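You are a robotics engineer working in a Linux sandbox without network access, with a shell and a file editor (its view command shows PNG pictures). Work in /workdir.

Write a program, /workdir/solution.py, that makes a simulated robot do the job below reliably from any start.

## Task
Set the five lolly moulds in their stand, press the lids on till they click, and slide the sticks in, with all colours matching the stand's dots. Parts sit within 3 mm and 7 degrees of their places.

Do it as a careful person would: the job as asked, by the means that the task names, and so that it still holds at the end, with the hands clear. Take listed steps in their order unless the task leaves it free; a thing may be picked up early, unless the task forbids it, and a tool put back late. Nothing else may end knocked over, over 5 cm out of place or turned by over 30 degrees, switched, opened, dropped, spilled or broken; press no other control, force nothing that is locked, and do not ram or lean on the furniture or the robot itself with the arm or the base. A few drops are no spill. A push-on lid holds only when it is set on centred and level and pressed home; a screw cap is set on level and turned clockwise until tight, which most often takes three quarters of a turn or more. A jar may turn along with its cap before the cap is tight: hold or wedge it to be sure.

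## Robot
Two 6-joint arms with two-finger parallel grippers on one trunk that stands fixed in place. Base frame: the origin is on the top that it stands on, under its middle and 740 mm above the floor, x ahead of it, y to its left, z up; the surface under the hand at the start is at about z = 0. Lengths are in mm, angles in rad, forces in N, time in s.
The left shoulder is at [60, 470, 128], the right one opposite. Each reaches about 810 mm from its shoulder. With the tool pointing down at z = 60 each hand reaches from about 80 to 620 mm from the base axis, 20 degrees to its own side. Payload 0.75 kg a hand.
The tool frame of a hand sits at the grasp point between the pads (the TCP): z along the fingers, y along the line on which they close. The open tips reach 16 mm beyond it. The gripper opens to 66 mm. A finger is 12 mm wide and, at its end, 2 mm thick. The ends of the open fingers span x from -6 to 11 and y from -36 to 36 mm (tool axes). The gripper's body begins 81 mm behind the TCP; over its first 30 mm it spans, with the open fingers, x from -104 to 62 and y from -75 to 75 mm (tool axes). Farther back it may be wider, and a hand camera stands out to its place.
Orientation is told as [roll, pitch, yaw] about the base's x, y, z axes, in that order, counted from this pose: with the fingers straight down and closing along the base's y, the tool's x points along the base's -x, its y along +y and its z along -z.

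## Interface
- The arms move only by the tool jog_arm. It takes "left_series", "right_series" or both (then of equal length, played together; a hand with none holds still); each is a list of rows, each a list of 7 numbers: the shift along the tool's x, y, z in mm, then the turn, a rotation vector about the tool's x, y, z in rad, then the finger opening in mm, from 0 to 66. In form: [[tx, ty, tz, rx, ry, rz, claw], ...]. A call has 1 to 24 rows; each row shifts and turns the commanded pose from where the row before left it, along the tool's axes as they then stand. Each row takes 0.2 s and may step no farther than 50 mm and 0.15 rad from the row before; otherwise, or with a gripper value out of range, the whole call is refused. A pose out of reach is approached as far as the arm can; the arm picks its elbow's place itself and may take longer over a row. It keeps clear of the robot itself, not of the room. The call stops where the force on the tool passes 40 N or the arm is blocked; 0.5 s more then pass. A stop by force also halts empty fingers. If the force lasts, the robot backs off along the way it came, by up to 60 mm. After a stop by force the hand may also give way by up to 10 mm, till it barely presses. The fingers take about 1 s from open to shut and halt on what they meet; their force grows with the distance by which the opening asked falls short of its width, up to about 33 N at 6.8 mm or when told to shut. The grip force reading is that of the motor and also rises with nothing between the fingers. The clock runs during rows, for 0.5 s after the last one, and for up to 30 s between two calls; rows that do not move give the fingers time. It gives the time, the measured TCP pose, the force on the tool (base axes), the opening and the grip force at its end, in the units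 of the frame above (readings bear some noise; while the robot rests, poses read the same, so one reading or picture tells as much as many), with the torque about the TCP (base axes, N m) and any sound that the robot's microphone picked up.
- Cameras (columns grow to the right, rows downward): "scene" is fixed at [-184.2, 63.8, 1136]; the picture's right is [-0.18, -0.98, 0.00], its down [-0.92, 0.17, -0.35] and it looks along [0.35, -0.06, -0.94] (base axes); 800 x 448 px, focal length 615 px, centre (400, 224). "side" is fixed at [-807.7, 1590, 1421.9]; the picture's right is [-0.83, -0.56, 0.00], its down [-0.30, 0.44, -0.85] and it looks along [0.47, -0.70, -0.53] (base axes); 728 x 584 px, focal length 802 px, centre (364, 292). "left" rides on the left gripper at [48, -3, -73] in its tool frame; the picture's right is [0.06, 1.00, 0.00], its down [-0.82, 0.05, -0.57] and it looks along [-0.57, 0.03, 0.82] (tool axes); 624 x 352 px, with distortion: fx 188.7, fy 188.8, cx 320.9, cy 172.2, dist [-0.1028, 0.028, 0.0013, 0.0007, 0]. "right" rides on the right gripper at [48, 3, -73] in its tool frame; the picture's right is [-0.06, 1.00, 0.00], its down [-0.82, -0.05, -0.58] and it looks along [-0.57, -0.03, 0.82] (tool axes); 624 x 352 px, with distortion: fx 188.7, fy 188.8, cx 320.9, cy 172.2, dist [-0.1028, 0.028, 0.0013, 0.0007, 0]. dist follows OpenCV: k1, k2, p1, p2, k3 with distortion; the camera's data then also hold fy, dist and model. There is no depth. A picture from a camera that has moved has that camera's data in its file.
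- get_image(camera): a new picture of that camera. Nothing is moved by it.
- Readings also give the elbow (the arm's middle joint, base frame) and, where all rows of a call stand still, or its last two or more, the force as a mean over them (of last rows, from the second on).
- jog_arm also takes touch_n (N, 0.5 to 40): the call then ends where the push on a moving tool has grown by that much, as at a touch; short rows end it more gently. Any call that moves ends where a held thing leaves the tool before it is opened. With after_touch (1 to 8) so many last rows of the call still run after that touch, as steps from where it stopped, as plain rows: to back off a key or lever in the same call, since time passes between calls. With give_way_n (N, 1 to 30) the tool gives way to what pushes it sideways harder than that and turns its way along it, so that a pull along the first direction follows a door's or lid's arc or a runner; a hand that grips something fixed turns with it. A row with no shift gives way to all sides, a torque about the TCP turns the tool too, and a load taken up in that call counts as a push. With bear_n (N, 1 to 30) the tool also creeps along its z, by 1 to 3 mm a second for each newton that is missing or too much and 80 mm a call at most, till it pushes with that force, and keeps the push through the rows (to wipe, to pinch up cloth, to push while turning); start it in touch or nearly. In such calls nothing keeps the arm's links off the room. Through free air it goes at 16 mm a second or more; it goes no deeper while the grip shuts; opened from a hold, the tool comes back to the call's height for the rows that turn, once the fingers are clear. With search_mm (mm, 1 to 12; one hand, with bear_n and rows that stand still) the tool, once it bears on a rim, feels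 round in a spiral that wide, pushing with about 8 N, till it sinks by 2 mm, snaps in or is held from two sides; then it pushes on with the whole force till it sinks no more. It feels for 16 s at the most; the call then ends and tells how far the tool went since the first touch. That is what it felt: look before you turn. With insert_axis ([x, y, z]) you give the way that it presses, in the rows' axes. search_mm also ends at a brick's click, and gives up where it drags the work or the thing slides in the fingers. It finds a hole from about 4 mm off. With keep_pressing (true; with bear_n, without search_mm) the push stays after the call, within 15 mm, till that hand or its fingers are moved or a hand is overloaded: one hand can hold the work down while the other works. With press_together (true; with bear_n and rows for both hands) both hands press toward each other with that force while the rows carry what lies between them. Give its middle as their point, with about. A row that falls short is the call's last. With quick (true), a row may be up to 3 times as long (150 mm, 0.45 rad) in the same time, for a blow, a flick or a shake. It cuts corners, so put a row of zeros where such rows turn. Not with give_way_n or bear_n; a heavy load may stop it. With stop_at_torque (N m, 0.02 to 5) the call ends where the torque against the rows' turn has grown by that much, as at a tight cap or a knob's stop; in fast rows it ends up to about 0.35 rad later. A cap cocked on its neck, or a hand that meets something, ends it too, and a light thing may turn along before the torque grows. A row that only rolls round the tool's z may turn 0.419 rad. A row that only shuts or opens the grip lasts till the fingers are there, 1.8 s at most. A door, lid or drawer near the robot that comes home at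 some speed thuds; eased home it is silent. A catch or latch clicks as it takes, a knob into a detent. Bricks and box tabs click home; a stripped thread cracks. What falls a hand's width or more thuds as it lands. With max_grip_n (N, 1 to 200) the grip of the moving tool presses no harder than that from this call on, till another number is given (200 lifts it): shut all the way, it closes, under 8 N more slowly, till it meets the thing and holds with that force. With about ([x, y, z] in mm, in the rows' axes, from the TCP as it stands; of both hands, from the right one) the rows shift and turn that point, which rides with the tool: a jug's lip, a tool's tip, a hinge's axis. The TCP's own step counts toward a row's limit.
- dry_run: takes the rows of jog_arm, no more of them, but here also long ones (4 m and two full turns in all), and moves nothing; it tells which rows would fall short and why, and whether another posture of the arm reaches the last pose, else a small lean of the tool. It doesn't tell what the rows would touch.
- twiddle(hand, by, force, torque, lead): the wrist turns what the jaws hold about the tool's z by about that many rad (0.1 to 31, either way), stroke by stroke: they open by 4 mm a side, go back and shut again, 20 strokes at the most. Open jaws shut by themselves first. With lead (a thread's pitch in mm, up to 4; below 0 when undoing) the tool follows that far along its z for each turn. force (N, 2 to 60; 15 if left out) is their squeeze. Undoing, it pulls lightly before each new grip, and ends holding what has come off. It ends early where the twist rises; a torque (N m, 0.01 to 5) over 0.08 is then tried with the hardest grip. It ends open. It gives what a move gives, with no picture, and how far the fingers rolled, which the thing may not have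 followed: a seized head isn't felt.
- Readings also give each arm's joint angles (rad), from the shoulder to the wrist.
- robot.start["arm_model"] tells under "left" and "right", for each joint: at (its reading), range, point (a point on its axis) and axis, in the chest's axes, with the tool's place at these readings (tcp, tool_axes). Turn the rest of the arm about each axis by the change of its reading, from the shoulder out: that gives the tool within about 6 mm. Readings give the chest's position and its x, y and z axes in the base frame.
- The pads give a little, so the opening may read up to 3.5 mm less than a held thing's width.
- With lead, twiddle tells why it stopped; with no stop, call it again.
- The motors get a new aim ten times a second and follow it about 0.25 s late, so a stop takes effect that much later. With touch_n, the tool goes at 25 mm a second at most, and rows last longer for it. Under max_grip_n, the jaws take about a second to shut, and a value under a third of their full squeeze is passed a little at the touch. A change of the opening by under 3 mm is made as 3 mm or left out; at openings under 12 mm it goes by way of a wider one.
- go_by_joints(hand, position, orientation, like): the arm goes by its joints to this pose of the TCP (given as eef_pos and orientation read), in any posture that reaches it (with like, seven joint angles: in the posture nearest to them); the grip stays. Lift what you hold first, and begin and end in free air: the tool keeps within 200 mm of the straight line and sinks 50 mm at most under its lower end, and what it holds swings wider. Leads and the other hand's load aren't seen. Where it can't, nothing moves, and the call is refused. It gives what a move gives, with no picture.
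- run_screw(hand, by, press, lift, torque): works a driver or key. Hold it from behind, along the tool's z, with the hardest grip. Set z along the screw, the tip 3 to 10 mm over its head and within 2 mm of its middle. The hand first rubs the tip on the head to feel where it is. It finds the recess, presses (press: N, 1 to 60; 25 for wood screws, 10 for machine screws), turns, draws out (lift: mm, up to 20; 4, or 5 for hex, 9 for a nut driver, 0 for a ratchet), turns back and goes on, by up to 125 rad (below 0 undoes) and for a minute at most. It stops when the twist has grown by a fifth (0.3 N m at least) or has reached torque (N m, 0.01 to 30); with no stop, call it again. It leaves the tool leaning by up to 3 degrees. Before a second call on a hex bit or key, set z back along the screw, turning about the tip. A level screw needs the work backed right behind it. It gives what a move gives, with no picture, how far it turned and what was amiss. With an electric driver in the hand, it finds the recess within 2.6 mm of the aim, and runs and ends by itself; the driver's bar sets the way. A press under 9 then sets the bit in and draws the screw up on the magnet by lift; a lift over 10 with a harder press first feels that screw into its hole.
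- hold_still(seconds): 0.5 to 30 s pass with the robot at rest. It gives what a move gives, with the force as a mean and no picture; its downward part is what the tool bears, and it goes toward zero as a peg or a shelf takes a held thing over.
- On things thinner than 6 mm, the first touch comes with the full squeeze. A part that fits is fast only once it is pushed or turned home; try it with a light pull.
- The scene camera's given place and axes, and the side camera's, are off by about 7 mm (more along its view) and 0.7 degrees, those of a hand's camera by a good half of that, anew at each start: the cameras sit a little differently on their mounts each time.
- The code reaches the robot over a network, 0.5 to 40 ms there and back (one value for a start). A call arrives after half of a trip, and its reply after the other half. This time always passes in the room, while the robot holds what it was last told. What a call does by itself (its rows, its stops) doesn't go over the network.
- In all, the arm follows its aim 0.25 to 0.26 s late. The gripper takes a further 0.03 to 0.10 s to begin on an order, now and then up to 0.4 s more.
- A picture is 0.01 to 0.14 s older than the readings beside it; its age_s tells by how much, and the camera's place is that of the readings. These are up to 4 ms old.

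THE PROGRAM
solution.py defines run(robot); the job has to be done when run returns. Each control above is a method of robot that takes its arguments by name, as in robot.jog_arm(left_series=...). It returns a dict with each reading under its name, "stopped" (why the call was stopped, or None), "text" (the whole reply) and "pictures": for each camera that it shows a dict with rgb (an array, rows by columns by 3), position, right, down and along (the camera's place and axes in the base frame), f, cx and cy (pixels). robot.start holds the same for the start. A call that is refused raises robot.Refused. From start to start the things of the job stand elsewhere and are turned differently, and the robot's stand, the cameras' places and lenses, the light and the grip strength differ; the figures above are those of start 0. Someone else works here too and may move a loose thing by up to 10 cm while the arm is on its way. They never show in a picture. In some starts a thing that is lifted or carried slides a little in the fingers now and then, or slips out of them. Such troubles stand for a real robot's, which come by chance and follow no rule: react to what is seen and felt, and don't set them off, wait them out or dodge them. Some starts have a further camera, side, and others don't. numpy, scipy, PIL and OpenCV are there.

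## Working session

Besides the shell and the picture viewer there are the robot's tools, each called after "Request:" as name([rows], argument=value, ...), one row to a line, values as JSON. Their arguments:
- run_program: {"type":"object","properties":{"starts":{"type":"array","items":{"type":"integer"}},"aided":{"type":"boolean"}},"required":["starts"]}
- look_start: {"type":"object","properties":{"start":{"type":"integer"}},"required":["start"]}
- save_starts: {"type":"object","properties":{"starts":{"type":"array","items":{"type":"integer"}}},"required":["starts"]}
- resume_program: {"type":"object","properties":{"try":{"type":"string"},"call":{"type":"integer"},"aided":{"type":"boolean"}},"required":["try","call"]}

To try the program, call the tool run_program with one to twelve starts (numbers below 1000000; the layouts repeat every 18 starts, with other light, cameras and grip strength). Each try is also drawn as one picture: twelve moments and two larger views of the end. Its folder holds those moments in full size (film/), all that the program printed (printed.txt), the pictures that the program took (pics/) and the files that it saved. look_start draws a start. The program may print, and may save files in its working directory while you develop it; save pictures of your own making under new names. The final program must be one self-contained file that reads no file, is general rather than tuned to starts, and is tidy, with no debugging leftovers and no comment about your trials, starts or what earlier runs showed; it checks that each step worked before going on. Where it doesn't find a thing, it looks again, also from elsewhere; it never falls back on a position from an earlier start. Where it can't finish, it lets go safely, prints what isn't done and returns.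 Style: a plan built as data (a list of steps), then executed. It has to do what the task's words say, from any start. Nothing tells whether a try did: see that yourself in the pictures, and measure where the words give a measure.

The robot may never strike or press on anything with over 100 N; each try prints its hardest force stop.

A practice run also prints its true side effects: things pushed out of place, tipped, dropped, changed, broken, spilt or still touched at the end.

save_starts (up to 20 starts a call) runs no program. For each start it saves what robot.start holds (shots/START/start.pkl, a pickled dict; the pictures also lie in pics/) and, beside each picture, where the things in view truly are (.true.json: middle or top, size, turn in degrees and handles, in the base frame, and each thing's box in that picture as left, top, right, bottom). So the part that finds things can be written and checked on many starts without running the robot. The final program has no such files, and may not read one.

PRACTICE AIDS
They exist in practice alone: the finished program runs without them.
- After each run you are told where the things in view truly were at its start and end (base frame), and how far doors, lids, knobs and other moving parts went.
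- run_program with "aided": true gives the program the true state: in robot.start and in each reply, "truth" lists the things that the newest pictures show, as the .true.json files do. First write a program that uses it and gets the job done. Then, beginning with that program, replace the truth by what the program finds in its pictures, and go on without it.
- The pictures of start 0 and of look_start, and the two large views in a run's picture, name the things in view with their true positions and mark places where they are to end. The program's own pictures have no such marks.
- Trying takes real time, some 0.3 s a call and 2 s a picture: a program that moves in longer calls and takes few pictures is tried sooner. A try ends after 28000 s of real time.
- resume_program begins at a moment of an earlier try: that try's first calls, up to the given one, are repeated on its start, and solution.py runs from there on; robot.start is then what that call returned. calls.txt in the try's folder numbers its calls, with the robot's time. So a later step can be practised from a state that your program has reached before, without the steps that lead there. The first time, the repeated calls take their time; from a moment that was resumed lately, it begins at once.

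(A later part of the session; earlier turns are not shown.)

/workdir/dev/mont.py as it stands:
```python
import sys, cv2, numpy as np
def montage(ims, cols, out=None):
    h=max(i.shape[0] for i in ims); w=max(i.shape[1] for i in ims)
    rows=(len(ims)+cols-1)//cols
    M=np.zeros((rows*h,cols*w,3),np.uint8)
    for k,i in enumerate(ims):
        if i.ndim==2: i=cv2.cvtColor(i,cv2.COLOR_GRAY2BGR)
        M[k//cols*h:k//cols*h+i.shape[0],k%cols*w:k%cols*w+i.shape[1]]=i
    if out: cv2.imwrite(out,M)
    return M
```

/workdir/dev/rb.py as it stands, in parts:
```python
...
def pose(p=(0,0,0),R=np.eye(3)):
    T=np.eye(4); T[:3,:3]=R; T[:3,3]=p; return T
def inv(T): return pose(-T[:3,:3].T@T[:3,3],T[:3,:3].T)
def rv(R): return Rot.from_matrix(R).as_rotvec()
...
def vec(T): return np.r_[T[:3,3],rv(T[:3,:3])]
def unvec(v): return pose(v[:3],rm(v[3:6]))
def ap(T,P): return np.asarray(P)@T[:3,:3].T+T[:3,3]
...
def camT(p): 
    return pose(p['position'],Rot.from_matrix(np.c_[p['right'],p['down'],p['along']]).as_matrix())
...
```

```bash
cd /workdir; cat runs/004*/printed.txt
```

```text
[[-0.    -0.002  0.001  0.392]
 [-0.002  0.     0.001  0.336]
 [-0.001  0.001 -0.     0.599]
 [ 0.     0.     0.     0.   ]] [-0.    -0.001  0.003 -0.    -0.001  0.001] [ 0.     0.001 -0.003  0.001  0.002  0.   ]
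(300, -250, 280, 0, 0, 0) [ 0.8   -3.3    5.8    0.014  0.014 -0.   ] [-0.005  0.003  0.017  0.     0.001 -0.007] [-3.1 -5.3 -4.2]
(300, -165, 220, 0, 0, 0) [ 1.4   -4.6    7.8    0.016  0.014 -0.   ] [-0.005  0.001  0.024  0.002 -0.003 -0.005] [-4.7 -6.3 -2.3]
(320, -165, 170, 0, 0, 0) [ 2.    -0.7    3.7    0.005  0.003 -0.   ] [ 0.002  0.001  0.011  0.    -0.005  0.001] [0.3 1.4 2.2]
(330, -165, 140, 0, 0, 0) [ 2.5    0.2    4.8    0.005  0.003 -0.002] [ 0.006  0.006  0.008  0.    -0.007  0.002] [0.3 1.1 2.8]
(330, -100, 220, 0, 0, 0) [ 0.2   -4.4    9.6    0.016  0.012 -0.   ] [-0.005  0.002  0.031  0.002 -0.011 -0.006] [-5.4 -7.3 -4.5]
(330, -230, 220, 0, 0, 0) [0.    0.9   8.4   0.016 0.018 0.002] [0.003 0.021 0.004 0.    0.001 0.003] [6.  5.3 1.7]
(300, -165, 240, 0.8, 0, 0) [ 2.869 -2.787  7.6    0.005  0.023  0.013] [-0.005  0.006  0.018 -0.002  0.     0.008] [-3.7 -7.2 -3.8]
(305, -100, 240, 1.57, 0, 0) [ 3.298 -1.903  7.8   -0.012  0.018  0.013] [-0.007  0.009  0.016  0.    -0.002  0.005] [-5.6 -8.1 -3.2]
(305, -100, 170, 1.57, 0, 0) [ 1.798 -2.901  7.4   -0.009  0.012  0.011] [-0.009  0.014  0.003  0.    -0.001  0.003] [2.6 3.2 2.6]
(305, -165, 170, 1.57, 0, 0) [-1.998  2.002 11.1   -0.018  0.025  0.001] [ 0.008  0.029  0.    -0.002  0.001  0.009] [3.8 6.3 1.4]
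(305, -165, 140, 1.57, 0, 0) [-0.798  2.601  3.3   -0.005  0.011  0.001] [ 0.008  0.008  0.001 -0.002  0.003  0.008] [0.7 1.3 2.5]
(305, -230, 140, 1.57, 0, 0) [-0.198  2.5    8.1   -0.016  0.019  0.001] [ 0.007  0.021  0.004 -0.003  0.001  0.008] [4.1 6.1 0.9]
(305, -100, 140, 1.57, 0, 0) [ 3.302  2.897  8.    -0.012  0.021 -0.002] [ 0.002  0.01   0.013 -0.002  0.001 -0.001] [-3.4 -7.9 -1.6]
(280, -100, 240, 2.3, 0, 0) [ 1.753 -0.311 17.6   -0.043  0.014  0.015] [-0.004  0.028  0.019  0.    -0.002  0.011] [ 0.7 -0.5 -3.6]
(240, -165, 240, 3.1, 0, 0) [ 2.827 -1.819  9.    -0.026 -0.011  0.013] [-0.003  0.029 -0.006 -0.005  0.005  0.008] [3.  6.2 3.1]
(270, -130, 240, 1.57, 0, 0) [ 0.503  3.4    7.6   -0.01   0.019 -0.015] [ 0.007  0.01   0.014 -0.002  0.001 -0.008] [-4.  -5.4 -4.1]
(305, -165, 240, 1.57, -0.4, 0) [ 1.372 -0.098  9.408 -0.016  0.023  0.012] [ 0.008  0.024 -0.002 -0.008  0.002  0.014] [5.5 5.6 3. ]
(305, -100, 240, 1.57, 0.3, 0) [-1.93  -0.2    7.254 -0.013  0.014 -0.004] [-0.003  0.009  0.012  0.004 -0.002 -0.002] [-5.1 -9.4 -4.2]
(280, -100, 240, 1.57, 0, 0.3) [-2.702 -6.207 12.63  -0.016  0.03   0.013] [ 0.002  0.035 -0.005 -0.006  0.004  0.005] [ 6.4 10.3  2.9]
(280, -100, 240, 1.57, 0, -0.3) [-1.703  0.27  12.373 -0.014  0.027 -0.009] [-0.006  0.033 -0.004  0.003  0.003 -0.008] [4.2 8.9 1.5]
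(300, -165, 240, 0, 0, 0) [ 0.2    2.4   10.3    0.024  0.012 -0.014] [ 0.007  0.025  0.003 -0.005  0.    -0.007] [5.1 7.3 2.6]
(300, -200, 240, -0.8, 0, 0) [ 1.736  2.662  8.7    0.024 -0.001 -0.011] [ 0.004  0.026 -0.002  0.     0.002 -0.007] [4.5 6.3 2.2]
(305, -230, 240, -1.57, 0, 0) [ 2.399  0.702  7.2    0.016 -0.016 -0.01 ] [ 0.003  0.023 -0.002  0.     0.002 -0.006] [5.6 6.  2.7]
(305, -165, 180, -1.57, 0, 0) [-4.8   -0.404  4.4    0.007 -0.012  0.001] [-0.006 -0.001  0.017 -0.002 -0.003 -0.005] [-1.6 -2.8 -0.8]
(305, -165, 240, 0, 0.3, 0) [ 0.604 -0.7    8.875  0.015  0.009  0.006] [ 0.007  0.002  0.026 -0.005 -0.011  0.003] [-7.2 -5.2 -3.8]
(280, -165, 240, 0, -0.3, 0) [ 0.433  0.8    9.182  0.02   0.014 -0.003] [-0.006  0.024 -0.     0.003  0.    -0.004] [3.9 5.5 3.4]
(305, -165, 240, 0, 0, 0.3) [ 2.7   -3.42   5.641  0.017  0.008  0.005] [ 0.005  0.003  0.015 -0.006 -0.     0.005] [-4.6 -3.1 -2.3]
(305, -165, 240, 0, 0, -0.3) [ 0.2   -1.004  6.905  0.012  0.009 -0.001] [-0.004  0.002  0.023  0.001 -0.007 -0.001] [-5.  -8.1 -4.3]
(300, -250, 280, 0, 0, 0) [-1.5    2.6    6.9    0.018  0.014 -0.   ] [ 0.003  0.022 -0.001 -0.002  0.002  0.003] [4.2 6.1 4.2]
0 [ 306. -165.  200.] [-1.  -3.  -6.9] [-0.019  0.009 -0.006] [-0.     0.007  0.016 -0.005 -0.001  0.004] [-3.5 -4.2 -0.9]
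0 [ 307. -165.  200.] [-1.6 -2.6 -7.4] [-0.019  0.009 -0.003] [ 0.002  0.007  0.016 -0.005 -0.002  0.005] [-5.3 -5.2 -2.3]
0 [ 308. -165.  200.] [-2.5 -2.5 -7.3] [-0.019  0.009 -0.003] [ 0.004  0.005  0.017 -0.005 -0.003  0.007] [-4.3 -5.9 -2.4]
0 [ 309. -165.  200.] [-2.8 -1.7 -7.6] [-0.019  0.009 -0.001] [ 0.006  0.006  0.017 -0.005 -0.003  0.005] [-4.6 -4.6 -2.8]
0 [ 310. -165.  200.] [-3.7 -1.6 -7.6] [-0.019  0.009  0.001] [ 0.008  0.004  0.02  -0.005 -0.004  0.007] [-4.6 -6.  -2.5]
0 [ 311. -165.  200.] [-4.4 -1.3 -7.8] [-0.019  0.009  0.002] [ 0.01   0.004  0.02  -0.005 -0.005  0.006] [-5.4 -4.9 -3.5]
0 [ 310. -165.  200.] [-3.4 -1.3 -7.7] [-0.019  0.01   0.002] [ 0.006  0.008  0.018 -0.005 -0.003  0.004] [-4.1 -3.3 -2.2]
0 [ 309. -165.  200.] [-2.4 -1.3 -7.6] [-0.019  0.01   0.002] [ 0.004  0.01   0.015 -0.005 -0.002  0.002] [-2.4 -2.9 -1.3]
0 [ 308. -165.  200.] [-1.3 -1.3 -7.6] [-0.019  0.009  0.002] [ 0.002  0.012  0.012 -0.005 -0.002 -0.   ] [-1.5 -3.  -1.6]
0 [ 307. -165.  200.] [-0.3 -1.2 -7.5] [-0.019  0.009  0.002] [-0.     0.014  0.007 -0.005 -0.001 -0.002] [-1.8 -1.7 -2.7]
0 [ 306. -165.  200.] [ 0.9 -1.1 -7.7] [-0.018  0.009  0.003] [-0.002  0.016  0.005 -0.005 -0.001 -0.004] [3.4 3.2 2. ]
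0 [ 305. -165.  200.] [ 1.8 -1.1 -7.7] [-0.018  0.009  0.001] [-0.002  0.018  0.004 -0.005 -0.001 -0.005] [4.6 4.7 1.4]
0 [ 304. -165.  200.] [ 2.2 -1.3 -8.3] [-0.019  0.009 -0.001] [-0.004  0.02   0.003 -0.005 -0.    -0.003] [5.1 5.1 1.4]
0 [ 303. -165.  200.] [ 2.5 -1.4 -9.2] [-0.021  0.01  -0.001] [-0.004  0.023  0.002 -0.005  0.001 -0.005] [5.2 3.9 2.6]
0 [ 302. -165.  200.] [  2.8  -1.6 -10.2] [-0.023  0.012  0.001] [-0.005  0.023  0.005 -0.005 -0.001 -0.005] [4.7 6.2 1.8]
0 [ 301. -165.  200.] [ 2.  -0.4 -9.9] [-0.023  0.012  0.001] [-0.001  0.025  0.002 -0.005 -0.    -0.002] [5.6 5.7 1.8]
0 [ 300. -165.  200.] [  2.5  -0.7 -10.7] [-0.024  0.014  0.001] [-0.003  0.027  0.002 -0.005 -0.002 -0.004] [6.1 6.1 3. ]
0 [ 299. -165.  200.] [  3.   -0.8 -10.2] [-0.023  0.012  0.001] [-0.004  0.027 -0.    -0.005 -0.001 -0.004] [6.  5.2 1.6]
0 [ 300. -165.  200.] [  1.6  -0.7 -10.3] [-0.024  0.012  0.001] [-0.002  0.023  0.004 -0.005 -0.002 -0.002] [5.3 6.2 1.7]
0 [ 301. -165.  200.] [  0.5  -0.7 -10.3] [-0.024  0.012  0.001] [-0.     0.021  0.007 -0.005 -0.002 -0.   ] [2.9 5.3 0. ]
0 [ 302. -165.  200.] [ -0.5  -0.8 -10.2] [-0.024  0.012  0.001] [ 0.002  0.019  0.01  -0.005 -0.003  0.002] [ 2.5  2.8 -0.1]
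0 [ 303. -165.  200.] [ -1.5  -0.8 -10.2] [-0.024  0.012  0.001] [ 0.004  0.017  0.012 -0.005 -0.003  0.004] [ 2.   1.8 -0.7]
0 [ 304. -165.  200.] [ -2.4  -0.8 -10.1] [-0.023  0.012  0.001] [ 0.006  0.014  0.015 -0.005 -0.004  0.006] [-2.2 -1.2 -2.3]
0 [ 305. -165.  200.] [-3.5 -0.9 -9.9] [-0.024  0.012  0.002] [ 0.008  0.012  0.018 -0.005 -0.003  0.006] [-2.6 -3.2 -2.7]
1 [ 305. -164.  200.] [-3.1 -1.8 -9.1] [-0.023  0.012  0.002] [ 0.006  0.01   0.018 -0.005 -0.002  0.004] [-4.1 -3.9 -2.7]
1 [ 305. -163.  200.] [-2.6 -2.  -8.1] [-0.019  0.009  0.003] [ 0.005  0.007  0.016 -0.005 -0.002  0.003] [-5.3 -5.  -2.8]
1 [ 305. -162.  200.] [-2.3 -2.7 -8.3] [-0.019  0.009  0.003] [ 0.003  0.006  0.019 -0.005 -0.003  0.001] [-4.5 -5.6 -2.3]
1 [ 305. -161.  200.] [-2.2 -3.6 -8.2] [-0.019  0.009  0.003] [ 0.002  0.004  0.022 -0.005 -0.004 -0.   ] [-5.  -5.7 -2.7]
1 [ 305. -160.  200.] [-1.3 -3.7 -7.3] [-0.019  0.009  0.003] [ 0.     0.005  0.018 -0.005 -0.002 -0.002] [-4.2 -5.9 -2.6]
1 [ 305. -159.  200.] [-0.8 -4.  -7.7] [-0.019  0.009  0.003] [-0.002  0.006  0.018 -0.005 -0.003 -0.004] [-4.4 -5.9 -3.5]
1 [ 305. -160.  200.] [-0.6 -2.7 -7.7] [-0.019  0.009  0.003] [ 0.     0.01   0.014 -0.005 -0.002 -0.002] [-1.8 -2.3 -0.4]
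1 [ 305. -161.  200.] [-0.6 -1.7 -7.7] [-0.019  0.009  0.003] [ 0.002  0.013  0.011 -0.005 -0.001 -0.   ] [-0.6 -0.8 -1.1]
1 [ 305. -162.  200.] [-0.6 -0.6 -7.8] [-0.019  0.009  0.003] [ 0.003  0.015  0.007 -0.005 -0.002  0.001] [ 0.9 -0.1  1.1]
1 [ 305. -163.  200.] [-0.5  0.7 -7.7] [-0.018  0.007  0.003] [ 0.005  0.018  0.004 -0.005 -0.001  0.003] [2.3 3.3 1.4]
1 [ 305. -164.  200.] [-0.5  1.6 -7.8] [-0.018  0.007  0.003] [ 0.006  0.021  0.    -0.005 -0.001  0.004] [2.1 3.7 1.8]
1 [ 305. -165.  200.] [-0.7  2.3 -8.6] [-0.02   0.009  0.004] [ 0.008  0.021 -0.001 -0.005  0.     0.004] [3.3 6.  2. ]
1 [ 305. -166.  200.] [ -1.    2.4 -10. ] [-0.023  0.01   0.004] [ 0.01   0.024  0.    -0.005 -0.002  0.006] [3.5 5.7 2.2]
1 [ 305. -167.  200.] [ -0.4   2.1 -10.4] [-0.023  0.012  0.002] [ 0.006  0.027  0.001 -0.005 -0.001  0.004] [4.8 6.9 1.3]
1 [ 305. -168.  200.] [ -0.4   3.  -10.4] [-0.023  0.012  0.002] [ 0.008  0.029 -0.002 -0.005 -0.     0.006] [5.4 6.7 1.1]
1 [ 305. -169.  200.] [ -0.8   3.1 -10. ] [-0.023  0.012  0.002] [ 0.009  0.029 -0.003 -0.005  0.     0.005] [4.4 6.1 2. ]
1 [ 305. -170.  200.] [ -1.    2.7 -10.5] [-0.025  0.012  0.002] [ 0.009  0.027 -0.001 -0.005  0.001  0.007] [4.7 6.7 1.6]
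1 [ 305. -171.  200.] [ -0.5   2.  -11. ] [-0.025  0.012  0.002] [ 0.008  0.027  0.002 -0.005 -0.002  0.005] [4.1 7.3 1.8]
1 [ 305. -170.  200.] [ -0.5   0.9 -11. ] [-0.025  0.012  0.002] [ 0.006  0.024  0.006 -0.005 -0.003  0.002] [ 2.8  3.3 -0.6]
1 [ 305. -169.  200.] [ -0.5  -0.1 -10.9] [-0.025  0.012  0.002] [ 0.004  0.022  0.009 -0.005 -0.004  0.   ] [ 2.6  2.6 -1. ]
1 [ 305. -168.  200.] [ -0.6  -1.4 -10.8] [-0.026  0.014  0.003] [ 0.003  0.019  0.013 -0.005 -0.002 -0.001] [-0.4 -1.8 -2.5]
1 [ 305. -167.  200.] [ -0.6  -2.4 -10.7] [-0.024  0.014  0.003] [ 0.001  0.017  0.015 -0.005 -0.003 -0.003] [-0.8 -1.4 -2.4]
1 [ 305. -166.  200.] [ -0.4  -3.1 -10.2] [-0.024  0.012  0.002] [-0.     0.014  0.018 -0.005 -0.004 -0.004] [-3.2 -4.2 -2.9]
1 [ 305. -165.  200.] [-0.3 -4.  -9.9] [-0.024  0.012  0.002] [-0.002  0.011  0.02  -0.005 -0.003 -0.005] [-2.4 -3.9 -3. ]
2 [ 305. -165.  201.] [ -0.2  -3.9 -10.4] [-0.023  0.012  0.002] [-0.002  0.012  0.021 -0.005 -0.006 -0.005] [-3.2 -4.1 -2.7]
2 [ 305. -165.  202.] [ 0.  -3.8 -9.8] [-0.024  0.012  0.002] [-0.002  0.012  0.019 -0.005 -0.002 -0.005] [-3.2 -4.9 -2.4]
2 [ 305. -165.  203.] [-0.3 -3.6 -9.8] [-0.023  0.012  0.002] [-0.002  0.012  0.018 -0.005 -0.004 -0.005] [-3.6 -4.4 -3. ]
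2 [ 305. -165.  204.] [ 0.1 -3.4 -8.8] [-0.023  0.012  0.002] [-0.002  0.012  0.014 -0.005  0.    -0.005] [-2.7 -5.1 -3.1]
2 [ 305. -165.  205.] [ 0.1 -3.3 -9.6] [-0.023  0.011  0.002] [-0.002  0.012  0.016 -0.005 -0.003 -0.005] [-3.1 -4.2 -3.3]
2 [ 305. -165.  206.] [ -0.2  -3.6 -10.5] [-0.024  0.012  0.001] [-0.002  0.012  0.019 -0.005 -0.005 -0.003] [-2.  -4.2 -3.5]
2 [ 305. -165.  205.] [-0.1 -3.5 -9.4] [-0.024  0.012  0.001] [-0.002  0.012  0.016 -0.005 -0.002 -0.003] [-1.4 -1.4 -1.4]
2 [ 305. -165.  204.] [ 0.3 -2.9 -8.3] [-0.021  0.011  0.001] [-0.002  0.012  0.013 -0.005  0.    -0.003] [ 0.6  0.4 -0.1]
2 [ 305. -165.  203.] [ 0.2 -2.9 -7.3] [-0.021  0.011  0.001] [-0.002  0.012  0.01  -0.005  0.003 -0.003] [ 1.1 -0.1  1. ]
2 [ 305. -165.  202.] [ 0.9 -1.8 -6.2] [-0.017  0.007  0.001] [-0.002  0.012  0.007 -0.005 -0.    -0.003] [2.5 2.1 1.6]
2 [ 305. -165.  201.] [ 1.2 -1.4 -5.2] [-0.014  0.005  0.001] [-0.002  0.012  0.004 -0.005  0.001 -0.003] [0.7 0.5 0.5]
2 [ 305. -165.  200.] [ 1.3 -0.9 -4.4] [-0.012  0.003  0.001] [-0.002  0.011  0.001 -0.005  0.    -0.003] [-0.2 -0.3  2. ]
2 [ 305. -165.  199.] [ 1.8 -0.8 -4. ] [-0.01   0.002  0.001] [-0.002  0.011 -0.001 -0.005 -0.001 -0.003] [1.4 0.7 1.6]
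2 [ 305. -165.  198.] [ 1.9 -0.6 -3.2] [-0.01   0.002  0.001] [-0.002  0.011 -0.002 -0.005 -0.    -0.003] [1.3 1.  1.7]
2 [ 305. -165.  197.] [ 1.5 -0.9 -4.3] [-0.012  0.002  0.001] [-0.002  0.011  0.002 -0.005 -0.002 -0.003] [1.7 1.6 2.1]
2 [ 305. -165.  196.] [ 1.7 -0.9 -3.9] [-0.01   0.002  0.001] [-0.002  0.01   0.001 -0.007  0.    -0.003] [1.2 0.7 3.3]
2 [ 305. -165.  195.] [ 1.2 -1.2 -4.5] [-0.012  0.003  0.001] [-0.     0.01   0.003 -0.007 -0.    -0.003] [1.8 3.6 2.4]
2 [ 305. -165.  194.] [ 1.1 -1.2 -4.5] [-0.012  0.002  0.001] [-0.     0.01   0.002 -0.007 -0.    -0.003] [2.2 2.  3.2]
2 [ 305. -165.  195.] [ 1.  -1.2 -5.7] [-0.012  0.003  0.001] [-0.     0.01   0.007 -0.007 -0.003 -0.003] [0.8 0.7 0.5]
2 [ 305. -165.  196.] [ 0.6 -1.6 -6.7] [-0.014  0.006  0.001] [-0.     0.01   0.01  -0.007 -0.004 -0.003] [-0.2 -1.  -0.1]
2 [ 305. -165.  197.] [ 0.3 -2.1 -7.7] [-0.018  0.007  0.001] [-0.     0.011  0.013 -0.007 -0.005 -0.003] [-1.9 -1.8 -1.3]
2 [ 305. -165.  198.] [ 0.  -2.4 -8.7] [-0.019  0.009  0.001] [-0.     0.011  0.016 -0.007 -0.005 -0.003] [-0.9 -2.1 -0.8]
2 [ 305. -165.  199.] [-0.6 -2.9 -9.6] [-0.021  0.01   0.001] [-0.     0.011  0.017 -0.007 -0.004 -0.003] [-2.1 -3.5 -2.4]
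2 [ 305. -165.  200.] [ -0.9  -3.3 -10.4] [-0.025  0.012  0.001] [-0.     0.011  0.02  -0.007 -0.005 -0.003] [-1.6 -3.6 -2.7]
```

```bash
cd /workdir; python3 -c "
import sys; sys.path.insert(0,'dev')
from mont import *; import pickle
L=pickle.load(open('runs/004_start2/log.pkl','rb'))
ims=[]
for k in [1,2,3,7,8,9,10,11,14,16,23,24]:
    i=L[k]['rgb'][:,:,::-1].copy(); cv2.putText(i,str(k),(10,340),0,1,(0,255,255),2); ims.append(i)
montage(ims,3,f'v/a.png')
"
```

```text
(no output)
```

View /workdir/v/a.png

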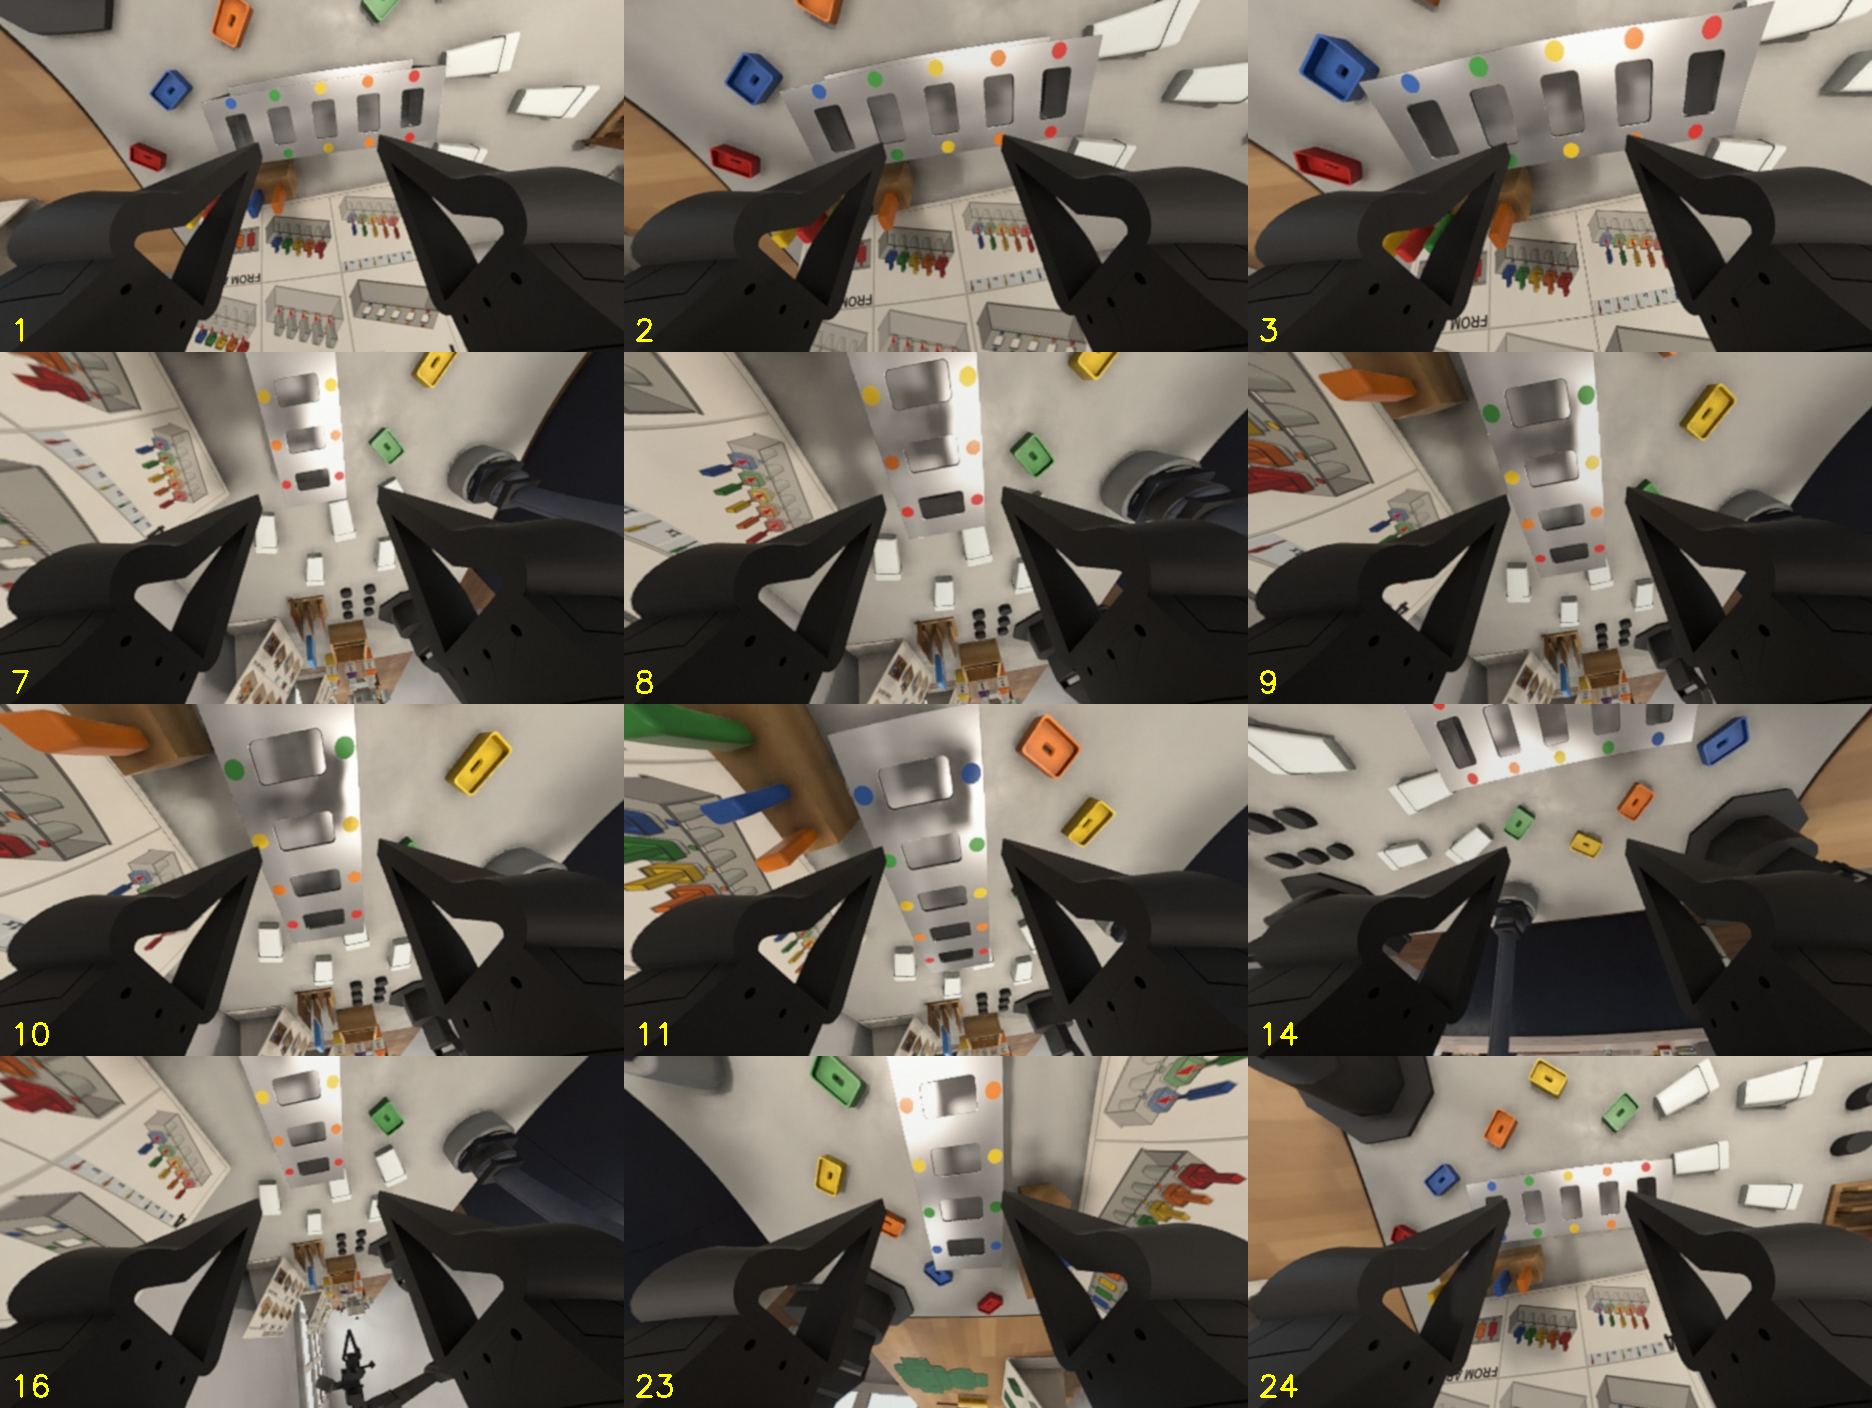

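```bash
cd /workdir; cat > dev/vis0.py <<'E'
from rb import *
from scipy.optimize import least_squares
def proj(p,Pc,K=None):
    f,fy,cx,cy,k1,k2,p1,p2=K if K is not None else (p['f'],p['fy'],p['cx'],p['cy'],*p['dist'][:4])
    x=Pc[...,0]/Pc[...,2]; y=Pc[...,1]/Pc[...,2]; r2=x*x+y*y; g=1+k1*r2+k2*r2*r2
    return np.stack([f*(x*g+2*p1*x*y+p2*(r2+2*x*x))+cx, fy*(y*g+p1*(r2+2*y*y)+2*p2*x*y)+cy],-1)
def blobs(rgb):
    im=rgb.astype(np.float32); mx=im.max(2); mn=im.min(2); S=(mx-mn)/(mx+20)
    n,lab,st,cen=cv2.connectedComponentsWithStats((S>.3).astype(np.uint8))
    hsv=cv2.cvtColor(rgb,cv2.COLOR_RGB2HSV); out=[]
    for k in range(1,n):
        x,y,w,h,a=st[k]
        if a<15 or a>900 or x<2 or y<2 or x+w>622 or y+h>350: continue
        m=lab==k; ys,xs=np.nonzero(m); C=np.cov(xs,ys)+np.eye(2)/12; fill=a/(4*np.pi*np.sqrt(np.linalg.det(C)))
        col=np.median(im[m],0); H=cv2.cvtColor(col[None,None]/255,cv2.COLOR_RGB2HSV)[0,0,0]
        d=cv2.dilate(m.astype(np.uint8),np.ones((5,5)))>0
        ring=(cv2.dilate(m.astype(np.uint8),np.ones((7,7)))>0)&~d
        if mx[ring].min()<50 or fill<.95: continue
        ch=im-im.mean(2,keepdims=True); c0=np.median(ch[ring],0); c1=col-col.mean()-c0
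        wgt=np.clip((ch[d]-c0)@c1/(c1@c1),0,1); ys,xs=np.nonzero(d)
        c=['red','orange','yellow','green','blue','red'][np.searchsorted([12,36,70,170,280],H)]
        out.append((c,np.array([xs@wgt,ys@wgt])/wgt.sum(),wgt.sum()))
    return out
E
cat > dev/ba0.py <<'E'
import sys; sys.path.insert(0,'/workdir/dev')
from vis0 import *
L=pickle.load(open('runs/004_start2/log.pkl','rb'))
cols=['red','orange','yellow','green','blue']
def dots(pitch,half): return np.array([[305+s*half,-165+(2-i)*pitch,84] for i in range(5) for s in(-1,1)],float)
D=dots(50,34); obs=[]
for k,p in enumerate(L):
    B=blobs(p['rgb']); C=camT(p); u=proj(p,ap(inv(C),D)); best=None
    cand=[(j,b) for j in range(10) for b in B if b[0]==cols[j//2] and np.linalg.norm(b[1]-u[j])<70]
    for j,b in cand:
        sh=b[1]-u[j]; m={}
        for j2,b2 in cand:
            e=np.linalg.norm(b2[1]-u[j2]-sh)
            if e<14 and (j2 not in m or e<m[j2][0]): m[j2]=(e,b2)
        sc=len(m)-np.linalg.norm(sh)/100
        if best is None or sc>best[0]: best=(sc,m)
    if best and len(best[1])>=5: obs.append((k,np.array(list(best[1])),np.array([v[1][1] for v in best[1].values()]),np.array([v[1][2] for v in best[1].values()])))
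p=L[0]; K0=np.array([p['f'],p['fy'],p['cx'],p['cy'],*p['dist'][:4]])
def res(x,freeK):
    D=dots(50,x[0]); K=K0+x[1:9]*freeK; r=[]
    for n,(k,j,u,a) in enumerate(obs):
        C=camT(L[k])@unvec(x[9+6*n:15+6*n]); r.append((proj(p,ap(inv(C),D[j]),K)-u).ravel())
    return np.concatenate(r+[x[1:9]*1e-3])
for fk_ in (1,0):
    s=least_squares(res,np.r_[34,np.zeros(8+6*len(obs))],args=(fk_,),loss='soft_l1',f_scale=.3,x_scale='jac',max_nfev=60); print(s.x[:9],np.median(abs(s.fun)),np.std(s.fun))
out=[]
for n,(k,j,u,a) in enumerate(obs):
    C=camT(L[k])@unvec(s.x[9+6*n:15+6*n]); C0=camT(L[k]); M=inv(L[k]['T'])@C0; Tt=C@inv(M); T=L[k]['T']
    print(k,len(j),'q',L[k]['q'].round(2),'tool err base',(Tt[:3,3]-T[:3,3]).round(1),np.degrees(rv(Tt[:3,:3]@T[:3,:3].T)).round(1),'tool',vec(inv(T)@Tt)[:3].round(1),np.degrees(vec(inv(T)@Tt)[3:]).round(1))
    out.append((k,j,u,C))
pickle.dump(out,open('dev/ba0.pkl','wb'))
E
python3 dev/ba0.py
```

```text
[34.51  -0.154 -0.442 -0.662 -0.876  0.    -0.    -0.001  0.001] 0.03260099059834687 0.058267072721568454
[34.499 -0.     0.     0.    -0.    -0.    -0.    -0.     0.   ] 0.039383038565922845 0.07220823573155052
0 10 q [ 0.74 -0.1   1.53  0.    1.73  0.74] tool err base [-7.9  2.   7.6] [ 3.3  3.6 -3.7] tool [ 8.   1.9 -7.5] [-3.4  3.6  3.6]
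1 9 q [0.9  0.1  1.5  0.   1.56 0.9 ] tool err base [-7.3 -0.2  8.4] [ 2.7  4.2 -4.5] tool [ 7.4 -0.3 -8.3] [-2.8  4.2  4.4]
2 5 q [0.87 0.15 1.58 0.   1.41 0.87] tool err base [-6.6 -0.5  8.1] [ 2.8  4.2 -5.2] tool [ 6.7 -0.5 -8.1] [-2.9  4.2  5.2]
4 9 q [0.94 0.35 1.15 0.   1.66 0.93] tool err base [-5.4 -1.4  8.5] [ 2.6  4.6 -4.1] tool [ 5.5 -1.5 -8.4] [-2.6  4.6  4. ]
5 7 q [0.73 0.03 1.6  0.   1.54 0.73] tool err base [-9.   1.6  7.7] [ 3.3  2.9 -4.7] tool [ 9.2  1.5 -7.6] [-3.4  3.   4.6]
6 9 q [ 0.9   0.1   1.43 -0.    1.63  0.11] tool err base [-7.6 -3.7  8.3] [ 2.8  4.3 -4.2] tool [ 8.2  2.8 -8.2] [-5.1  1.1  4.1]
7 6 q [ 0.98  0.31  1.14  0.    1.71 -0.58] tool err base [-4.5 -7.8  8.1] [ 2.5  4.3 -3.8] tool [ 8.   4.5 -7.9] [-4.4 -2.5  3.7]
8 6 q [ 0.98  0.31  1.37  0.    1.48 -0.58] tool err base [-4.8 -7.5  8.3] [ 2.5  4.2 -4.9] tool [ 7.6  4.8 -8.1] [-4.3 -2.5  4.8]
9 7 q [ 0.9   0.15  1.62 -0.    1.41 -0.67] tool err base [-5.3 -6.   7.9] [ 2.8  4.2 -5.3] tool [ 6.2  5.4 -7.6] [-4.3 -2.9  5.1]
10 5 q [ 0.9   0.15  1.69 -0.    1.31 -0.67] tool err base [-5.4 -6.2  7.7] [ 2.7  4.1 -5.7] tool [ 6.3  5.4 -7.6] [-4.2 -2.7  5.6]
11 7 q [ 0.78  0.01  1.89 -0.    1.27 -0.79] tool err base [-5.6 -4.6  7.2] [ 3.1  3.7 -5.8] tool [ 4.7  5.7 -7. ] [-3.8 -3.2  5.7]
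14 5 q [ 1.03  0.01  1.55 -0.    1.61 -2.05] tool err base [-8.5 -5.9  5.7] [ 2.4  1.6 -4.3] tool [-8.3  6.5 -5.5] [ 2.4 -1.9  4.2]
15 7 q [ 1.02  0.15  1.37 -0.    1.65 -0.56] tool err base [-6.3 -7.9  8.2] [ 2.4  4.2 -4.1] tool [ 7.9  6.5 -8. ] [-4.2 -2.5  4. ]
16 6 q [ 0.76 -0.06  1.68  0.3   1.28 -0.86] tool err base [-2.8 -7.8  9.6] [ 3.8  5.1 -4.2] tool [  3.7   2.9 -11.7] [-3.2 -3.8  5.7]
17 8 q [ 1.05  0.54  0.8  -0.16  2.08 -0.58] tool err base [-3.8 -5.8  7.2] [ 1.6  3.2 -3.3] tool [ 7.7  3.9 -5. ] [-4.  -1.6  2.1]
18 5 q [ 0.93  0.42  1.03  0.25  1.9  -0.58] tool err base [-1.  -7.1 12.9] [ 1.6  4.3 -3.5] tool [  7.6   4.9 -11.7] [-4.4 -2.6  2.7]
19 6 q [ 1.15  0.18  1.37 -0.27  1.5  -0.42] tool err base [-6.1 -9.6  3.3] [ 2.5  4.8 -4.3] tool [ 9.7  5.  -4.7] [-4.9 -1.2  4.7]
20 7 q [ 0.91  0.12  1.41 -0.    1.63  0.9 ] tool err base [-7.2 -0.3  8. ] [ 2.6  4.2 -4.2] tool [ 7.3 -0.4 -7.9] [-2.7  4.2  4.1]
21 9 q [0.85 0.03 1.52 0.   1.61 1.64] tool err base [-5.   2.6  7.8] [ 3.   4.  -4.3] tool [ 5.3 -1.9 -7.8] [0.8 5.  4.2]
22 6 q [ 0.78 -0.03  1.6   0.    1.6   2.34] tool err base [-1.8  4.5  7.3] [ 2.7  3.8 -4.4] tool [ 4.4 -1.9 -7.4] [3.8 2.8 4.3]
23 7 q [ 0.89  0.11  1.61 -0.    1.44  2.46] tool err base [-1.1  0.9  7.5] [ 2.9  4.3 -5.1] tool [ 0.8 -1.2 -7.5] [4.3 3.  5. ]
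24 8 q [0.79 0.25 1.26 0.22 1.86 0.83] tool err base [-4.   0.6 12.6] [ 2.1  3.8 -3.8] tool [  7.6   0.4 -10.8] [-3.2  3.9  3. ]
25 9 q [ 1.08 -0.03  1.62 -0.26  1.43  1.1 ] tool err base [-9.4 -3.   2. ] [ 2.9  4.5 -4.5] tool [ 8.5 -3.  -4.5] [-1.5  4.6  5.1]
26 8 q [ 0.79 -0.04  1.63  0.21  1.36  0.77] tool err base [-6.1 -0.8 11.5] [ 3.2  4.7 -4.2] tool [  6.2   2.4 -11.3] [-3.2  3.3  5.4]
27 9 q [ 0.97  0.28  1.21 -0.18  1.91  0.94] tool err base [-6.9 -0.7  4.6] [ 2.4  3.5 -4. ] tool [ 6.9 -2.1 -4.1] [-2.5  4.5  2.7]
28 10 q [ 0.74 -0.08  1.51 -0.    1.73  0.74] tool err base [-7.5  1.4  7.4] [ 3.4  3.7 -3.7] tool [ 7.6  1.3 -7.3] [-3.4  3.8  3.6]
```

```bash
cd /workdir; cat > dev/ba1.py <<'E'
import sys; sys.path.insert(0,'/workdir/dev')
from vis0 import *
L=pickle.load(open('runs/004_start2/log.pkl','rb')); O=pickle.load(open('dev/ba0.pkl','rb'))
def dots(pitch,half): return np.array([[s*half,(2-i)*pitch,84] for i in range(5) for s in(-1,1)],float)
p=L[0]; K0=np.array([p['f'],p['fy'],p['cx']-.5,p['cy']-.5,*p['dist'][:4]])
Ms=[vec(inv(p['T'])@camT(p)) for p in L]; print('mount',np.mean(Ms,0),np.std(Ms,0)*[1,1,1,1000,1000,1000]); M=unvec(np.mean(Ms,0))
Q=[ik('right',camT(p)@inv(M)) for p in L]
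print('q diff',np.std([q-p['q'] for q,p in zip(Q,L)],0)*1000,np.mean([q-p['q'] for q,p in zip(Q,L)],0)*1000)
print((np.array(Q)[:8]/(2*np.pi/4096)))
def lever(q):
    T=fk('right',q); w=T[:3,3]-199.7*T[:3,2]; g=w+90*T[:3,2]; e=np.array([np.cos(q[0]),np.sin(q[0]),0])
    r=(g-[60,-470,0])@e; el=(ry(q[1])@[60,0,300])[0]
    A=rz(q[0])@ry(q[1]+q[2]); t=np.cross(g-w,[0,0,-1])
    return np.array([0,r-400,r-el-300,t@A[:,2],t@(A@rz(q[3]))[:,1],0])/300
names=['dq']*6+['mt']*3+['mr']*3+['stand']*3+['sag']*6+['scale']+['base']*6+['play']*6+['gain']*6
names=np.array(names); sig=np.r_[[.1]*6,[5]*3,[.02]*3,.4,.4,.01,[.03]*6,.02,[5]*3,[.02]*3,[.01]*6,[.02]*6]
def res(z,use):
    x=np.zeros(len(names)); x[use]=z; x=x*sig
    D=ap(pose([305+x[12],-165+x[13],0],rz(x[14])),dots(50*(1+x[21]),34.5*(1+x[21]))); r=[]
    B=pose([60,-470,0])@unvec(x[22:28])@pose([-60,470,0])
    for k,j,u,C in O:
        q=Q[k]; pl=np.clip((ik('right',L[k]['cmd'])-q+[0,.015,.009,0,0,0])/.004,-1,1)
        C=B@fk('right',q+x[:6]+x[15:21]*lever(q)+x[28:34]*pl+x[34:40]*(q-Q[1]))@M@unvec(x[6:12]); r.append((proj(p,ap(inv(C),D[j]),K0)-u).ravel())
    return np.concatenate(r+[z*.1])
for ex in [[],['sag'],['sag','scale'],['sag','base'],['sag','play'],['sag','gain'],['sag','scale','base','play','gain']]:
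    use=np.isin(names,['dq','mt','mr','stand']+ex)
    s=least_squares(res,np.zeros(use.sum()),args=(use,),max_nfev=30); x=np.zeros(len(names)); x[use]=s.x; x*=sig
    print(ex,'rms %.3f'%np.std(s.fun[:-use.sum()]))
    for n in dict.fromkeys(names[use]): print('     ',n,x[names==n])
E
python3 dev/ba1.py
```

```text
mount [ 48.08    2.824 -72.947  -0.468  -0.499   1.573] [0.35  0.545 0.149 1.4   1.605 0.703]
q diff [1.016 0.951 1.167 0.779 1.192 1.003] [ 0.667 -3.542  4.224 -1.465 -1.5    1.35 ]
[[ 479.561  -67.012 1001.509   -0.941 1125.987  479.674]
 [ 586.643   60.369  983.999   -0.51  1016.888  586.166]
 [ 566.054   96.468 1035.867   -0.735  918.943  565.923]
 [ 554.719  125.418 1065.423   -0.877  860.501  554.156]
 [ 609.163  226.562  752.185   -0.388 1082.018  608.661]
 [ 474.97    14.603 1042.632   -1.119 1005.838  476.141]
 [ 586.206   64.884  934.097   -2.035 1063.869   73.029]
 [ 638.496  200.746  744.439   -0.236 1117.305 -376.827]]
[] rms 0.152
      dq [-0.038 -0.011  0.007  0.086  0.007  0.053]
      mt [ 1.184 -0.344 -5.934]
      mr [ 0.003 -0.001  0.001]
      stand [ 0.764  1.049 -0.015]
['sag'] rms 0.143
      dq [-0.038 -0.01   0.009  0.086  0.005  0.053]
      mt [ 1.227  0.319 -6.71 ]
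      mr [ 0.004 -0.001  0.   ]
      stand [ 0.647  0.903 -0.015]
      sag [ 0.     0.003  0.002 -0.01  -0.013  0.   ]
['sag', 'scale'] rms 0.141
      dq [-0.038 -0.009  0.008  0.085  0.005  0.053]
      mt [ 1.2    0.414 -6.904]
      mr [ 0.004 -0.001  0.   ]
      stand [ 0.741  1.019 -0.014]
      sag [ 0.     0.002  0.001 -0.012 -0.013 -0.   ]
      scale [0.001]
['sag', 'base'] rms 0.140
      dq [-0.027 -0.006  0.008  0.085  0.005  0.053]
      mt [ 1.238  0.646 -7.192]
      mr [ 0.004 -0.001  0.   ]
      stand [-0.013  0.019 -0.005]
      sag [-0.     0.003  0.002 -0.016 -0.019  0.   ]
      base [ 2.065 -2.936 -0.231  0.003  0.001 -0.001]
['sag', 'play'] rms 0.141
      dq [-0.038 -0.01   0.009  0.086  0.005  0.053]
      mt [ 1.191  0.294 -6.672]
      mr [ 0.004 -0.001  0.001]
      stand [ 0.629  0.88  -0.015]
      sag [ 0.     0.003  0.002 -0.01  -0.012  0.   ]
      play [-0.  0.  0. -0.  0.  0.]
['sag', 'gain'] rms 0.140
      dq [-0.038 -0.01   0.009  0.086  0.005  0.053]
      mt [ 1.215  0.328 -6.701]
      mr [ 0.004 -0.001  0.   ]
      stand [ 0.709  0.979 -0.014]
      sag [ 0.    -0.005  0.008 -0.05  -0.022  0.   ]
      gain [-0.001  0.006 -0.001 -0.012 -0.002  0.   ]
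['sag', 'scale', 'base', 'play', 'gain'] rms 0.134
      dq [-0.027 -0.003  0.007  0.086  0.004  0.053]
      mt [ 1.172  1.059 -7.382]
      mr [ 0.004 -0.001  0.001]
      stand [-0.012  0.02  -0.005]
      sag [-0.    -0.008  0.008 -0.045 -0.037 -0.   ]
      scale [-0.004]
      base [ 1.887 -3.095 -0.815  0.005 -0.    -0.001]
      play [-0.  0.  0. -0. -0. -0.]
      gain [-0.005  0.002 -0.005 -0.009 -0.004  0.   ]
```

```bash
cd /workdir; cat > dev/ba2.py <<'E'
import sys; sys.path.insert(0,'/workdir/dev')
from vis0 import *
L=pickle.load(open('runs/004_start2/log.pkl','rb'))
Ms=[vec(inv(p['T'])@camT(p)) for p in L]; M=unvec(np.mean(Ms,0))
for p in L[:16]:
    qT=ik('right',p['T']); qC=ik('right',camT(p)@inv(M)); qc=ik('right',p['cmd'])
    print((1000*(qT-p['q'])).round(1),(1000*(qC-qT)).round(1),(1000*(qc-qT)).round(0), (vec(inv(p['T'])@camT(p))[:3]).round(1),p['age_s'])
E
python3 dev/ba2.py
```

```text
[-0.3 -2.6  2.1 -1.  -1.1  1.4] [-1.  -2.2  3.2 -0.5 -1.6 -0.6] [  5.  -1. -19.   1.  -0.   6.] [ 48.2   2.2 -72.7] 0.039
[ 0.  -1.6  2.9 -1.  -2.5 -0.1] [ 0.9 -1.8  2.5 -1.8 -1.6  0.3] [  5.   0. -27.  -1.   5.   5.] [ 48.4   2.5 -72.8] 0.039
[ 1.  -1.7  1.8 -1.  -1.7  2.2] [ 0.3 -2.3  2.2 -0.2 -0.7 -0.1] [ -3.   0. -13.   1.   7.  -3.] [ 48.5   2.4 -73.2] 0.049
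[-0.4 -2.9  4.5 -1.1 -2.2  1.9] [-0.7 -1.7  1.9 -0.3 -0.8  0.2] [ -5.  -3. -13.   1.  10.  -4.] [ 48.1   2.3 -73.1] 0.037
[-0.  -3.6  4.2 -1.8 -2.   0.9] [-0.5 -1.9  1.6 -0.7 -0.2 -1.2] [  5.   2. -35.  -0.  13.   6.] [ 48.1   2.2 -73.3] 0.047
[-1.5 -2.5  1.2  0.1 -1.   0.3] [ 0.1 -1.1  1.2 -1.8 -1.   0.1] [ -2. -19.  -5.  -0.   0.  -4.] [ 48.1   2.5 -72.9] 0.047
[-0.1 -2.3  2.4 -0.4 -1.1 -0.3] [ 0.3 -1.2  1.5 -0.7 -0.9  0.3] [  5.  -4. -20.   2.   1.  -8.] [ 48.4   2.8 -72.9] 0.05
[-0.9 -2.2  1.2  0.2  0.2  0.3] [ 1.3 -1.9  2.7 -0.6 -0.2  0.7] [  8.  -6. -17.  -0.   2.  -5.] [ 48.3   3.5 -73. ] 0.029
[ 0.8 -0.9  1.2  0.9 -1.8 -0.2] [ 1.6 -1.6  2.7 -0.8 -0.3  2.5] [  8. -14.  -5.  -1.   3.  -3.] [ 48.2   3.7 -72.9] 0.029
[-0.1 -1.2  0.8  0.7  0.7  0.4] [ 1.3 -2.4  3.4 -1.9 -0.6  1.9] [ -8. -28.  -1.   1.  -2.  -9.] [ 48.5   3.5 -73. ] 0.038
[ 0.  -0.9  1.2 -1.   0.   1.8] [ 1.2 -1.5  1.7 -0.5 -0.1  0.4] [ -8.  -7.  -2.   3.  -3. -10.] [ 48.2   3.4 -73.1] 0.026
[-0.1 -2.1  1.8  0.7 -1.3  0.7] [ 1.4 -0.5  1.3 -1.9  0.8  1.5] [ -7. -19.  -6.   2.  -0.  -9.] [ 48.2   3.3 -72.9] 0.025
[-0.  -2.9  3.7  0.4 -1.1  1.4] [ 1.2 -0.6  1.7 -1.3 -0.4  1.8] [ -2.  -7. -17.   2.  -0.  -1.] [ 48.1   3.3 -72.8] 0.036
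[ 0.2 -0.9  1.6  0.1  0.1  0.5] [ 1.7 -1.2  1.7 -1.8  0.7  1.4] [  4. -27. -20.  -0.   2. -11.] [ 47.8   3.4 -73.1] 0.038
[-0.6 -0.9  3.1  2.7 -1.5  1.2] [ 3.3 -1.5  1.2 -4.1  1.5  1.8] [  3. -28.   3.   2.  -3. -10.] [ 47.2   3.  -73.3] 0.051
[-0.1 -4.1  3.7  0.4 -3.6 -0.1] [ 1.8  0.2 -0.3 -1.4  2.3  1.3] [ -7.  -6. -18.   2.   2.   8.] [ 48.    3.4 -73.1] 0.025
```

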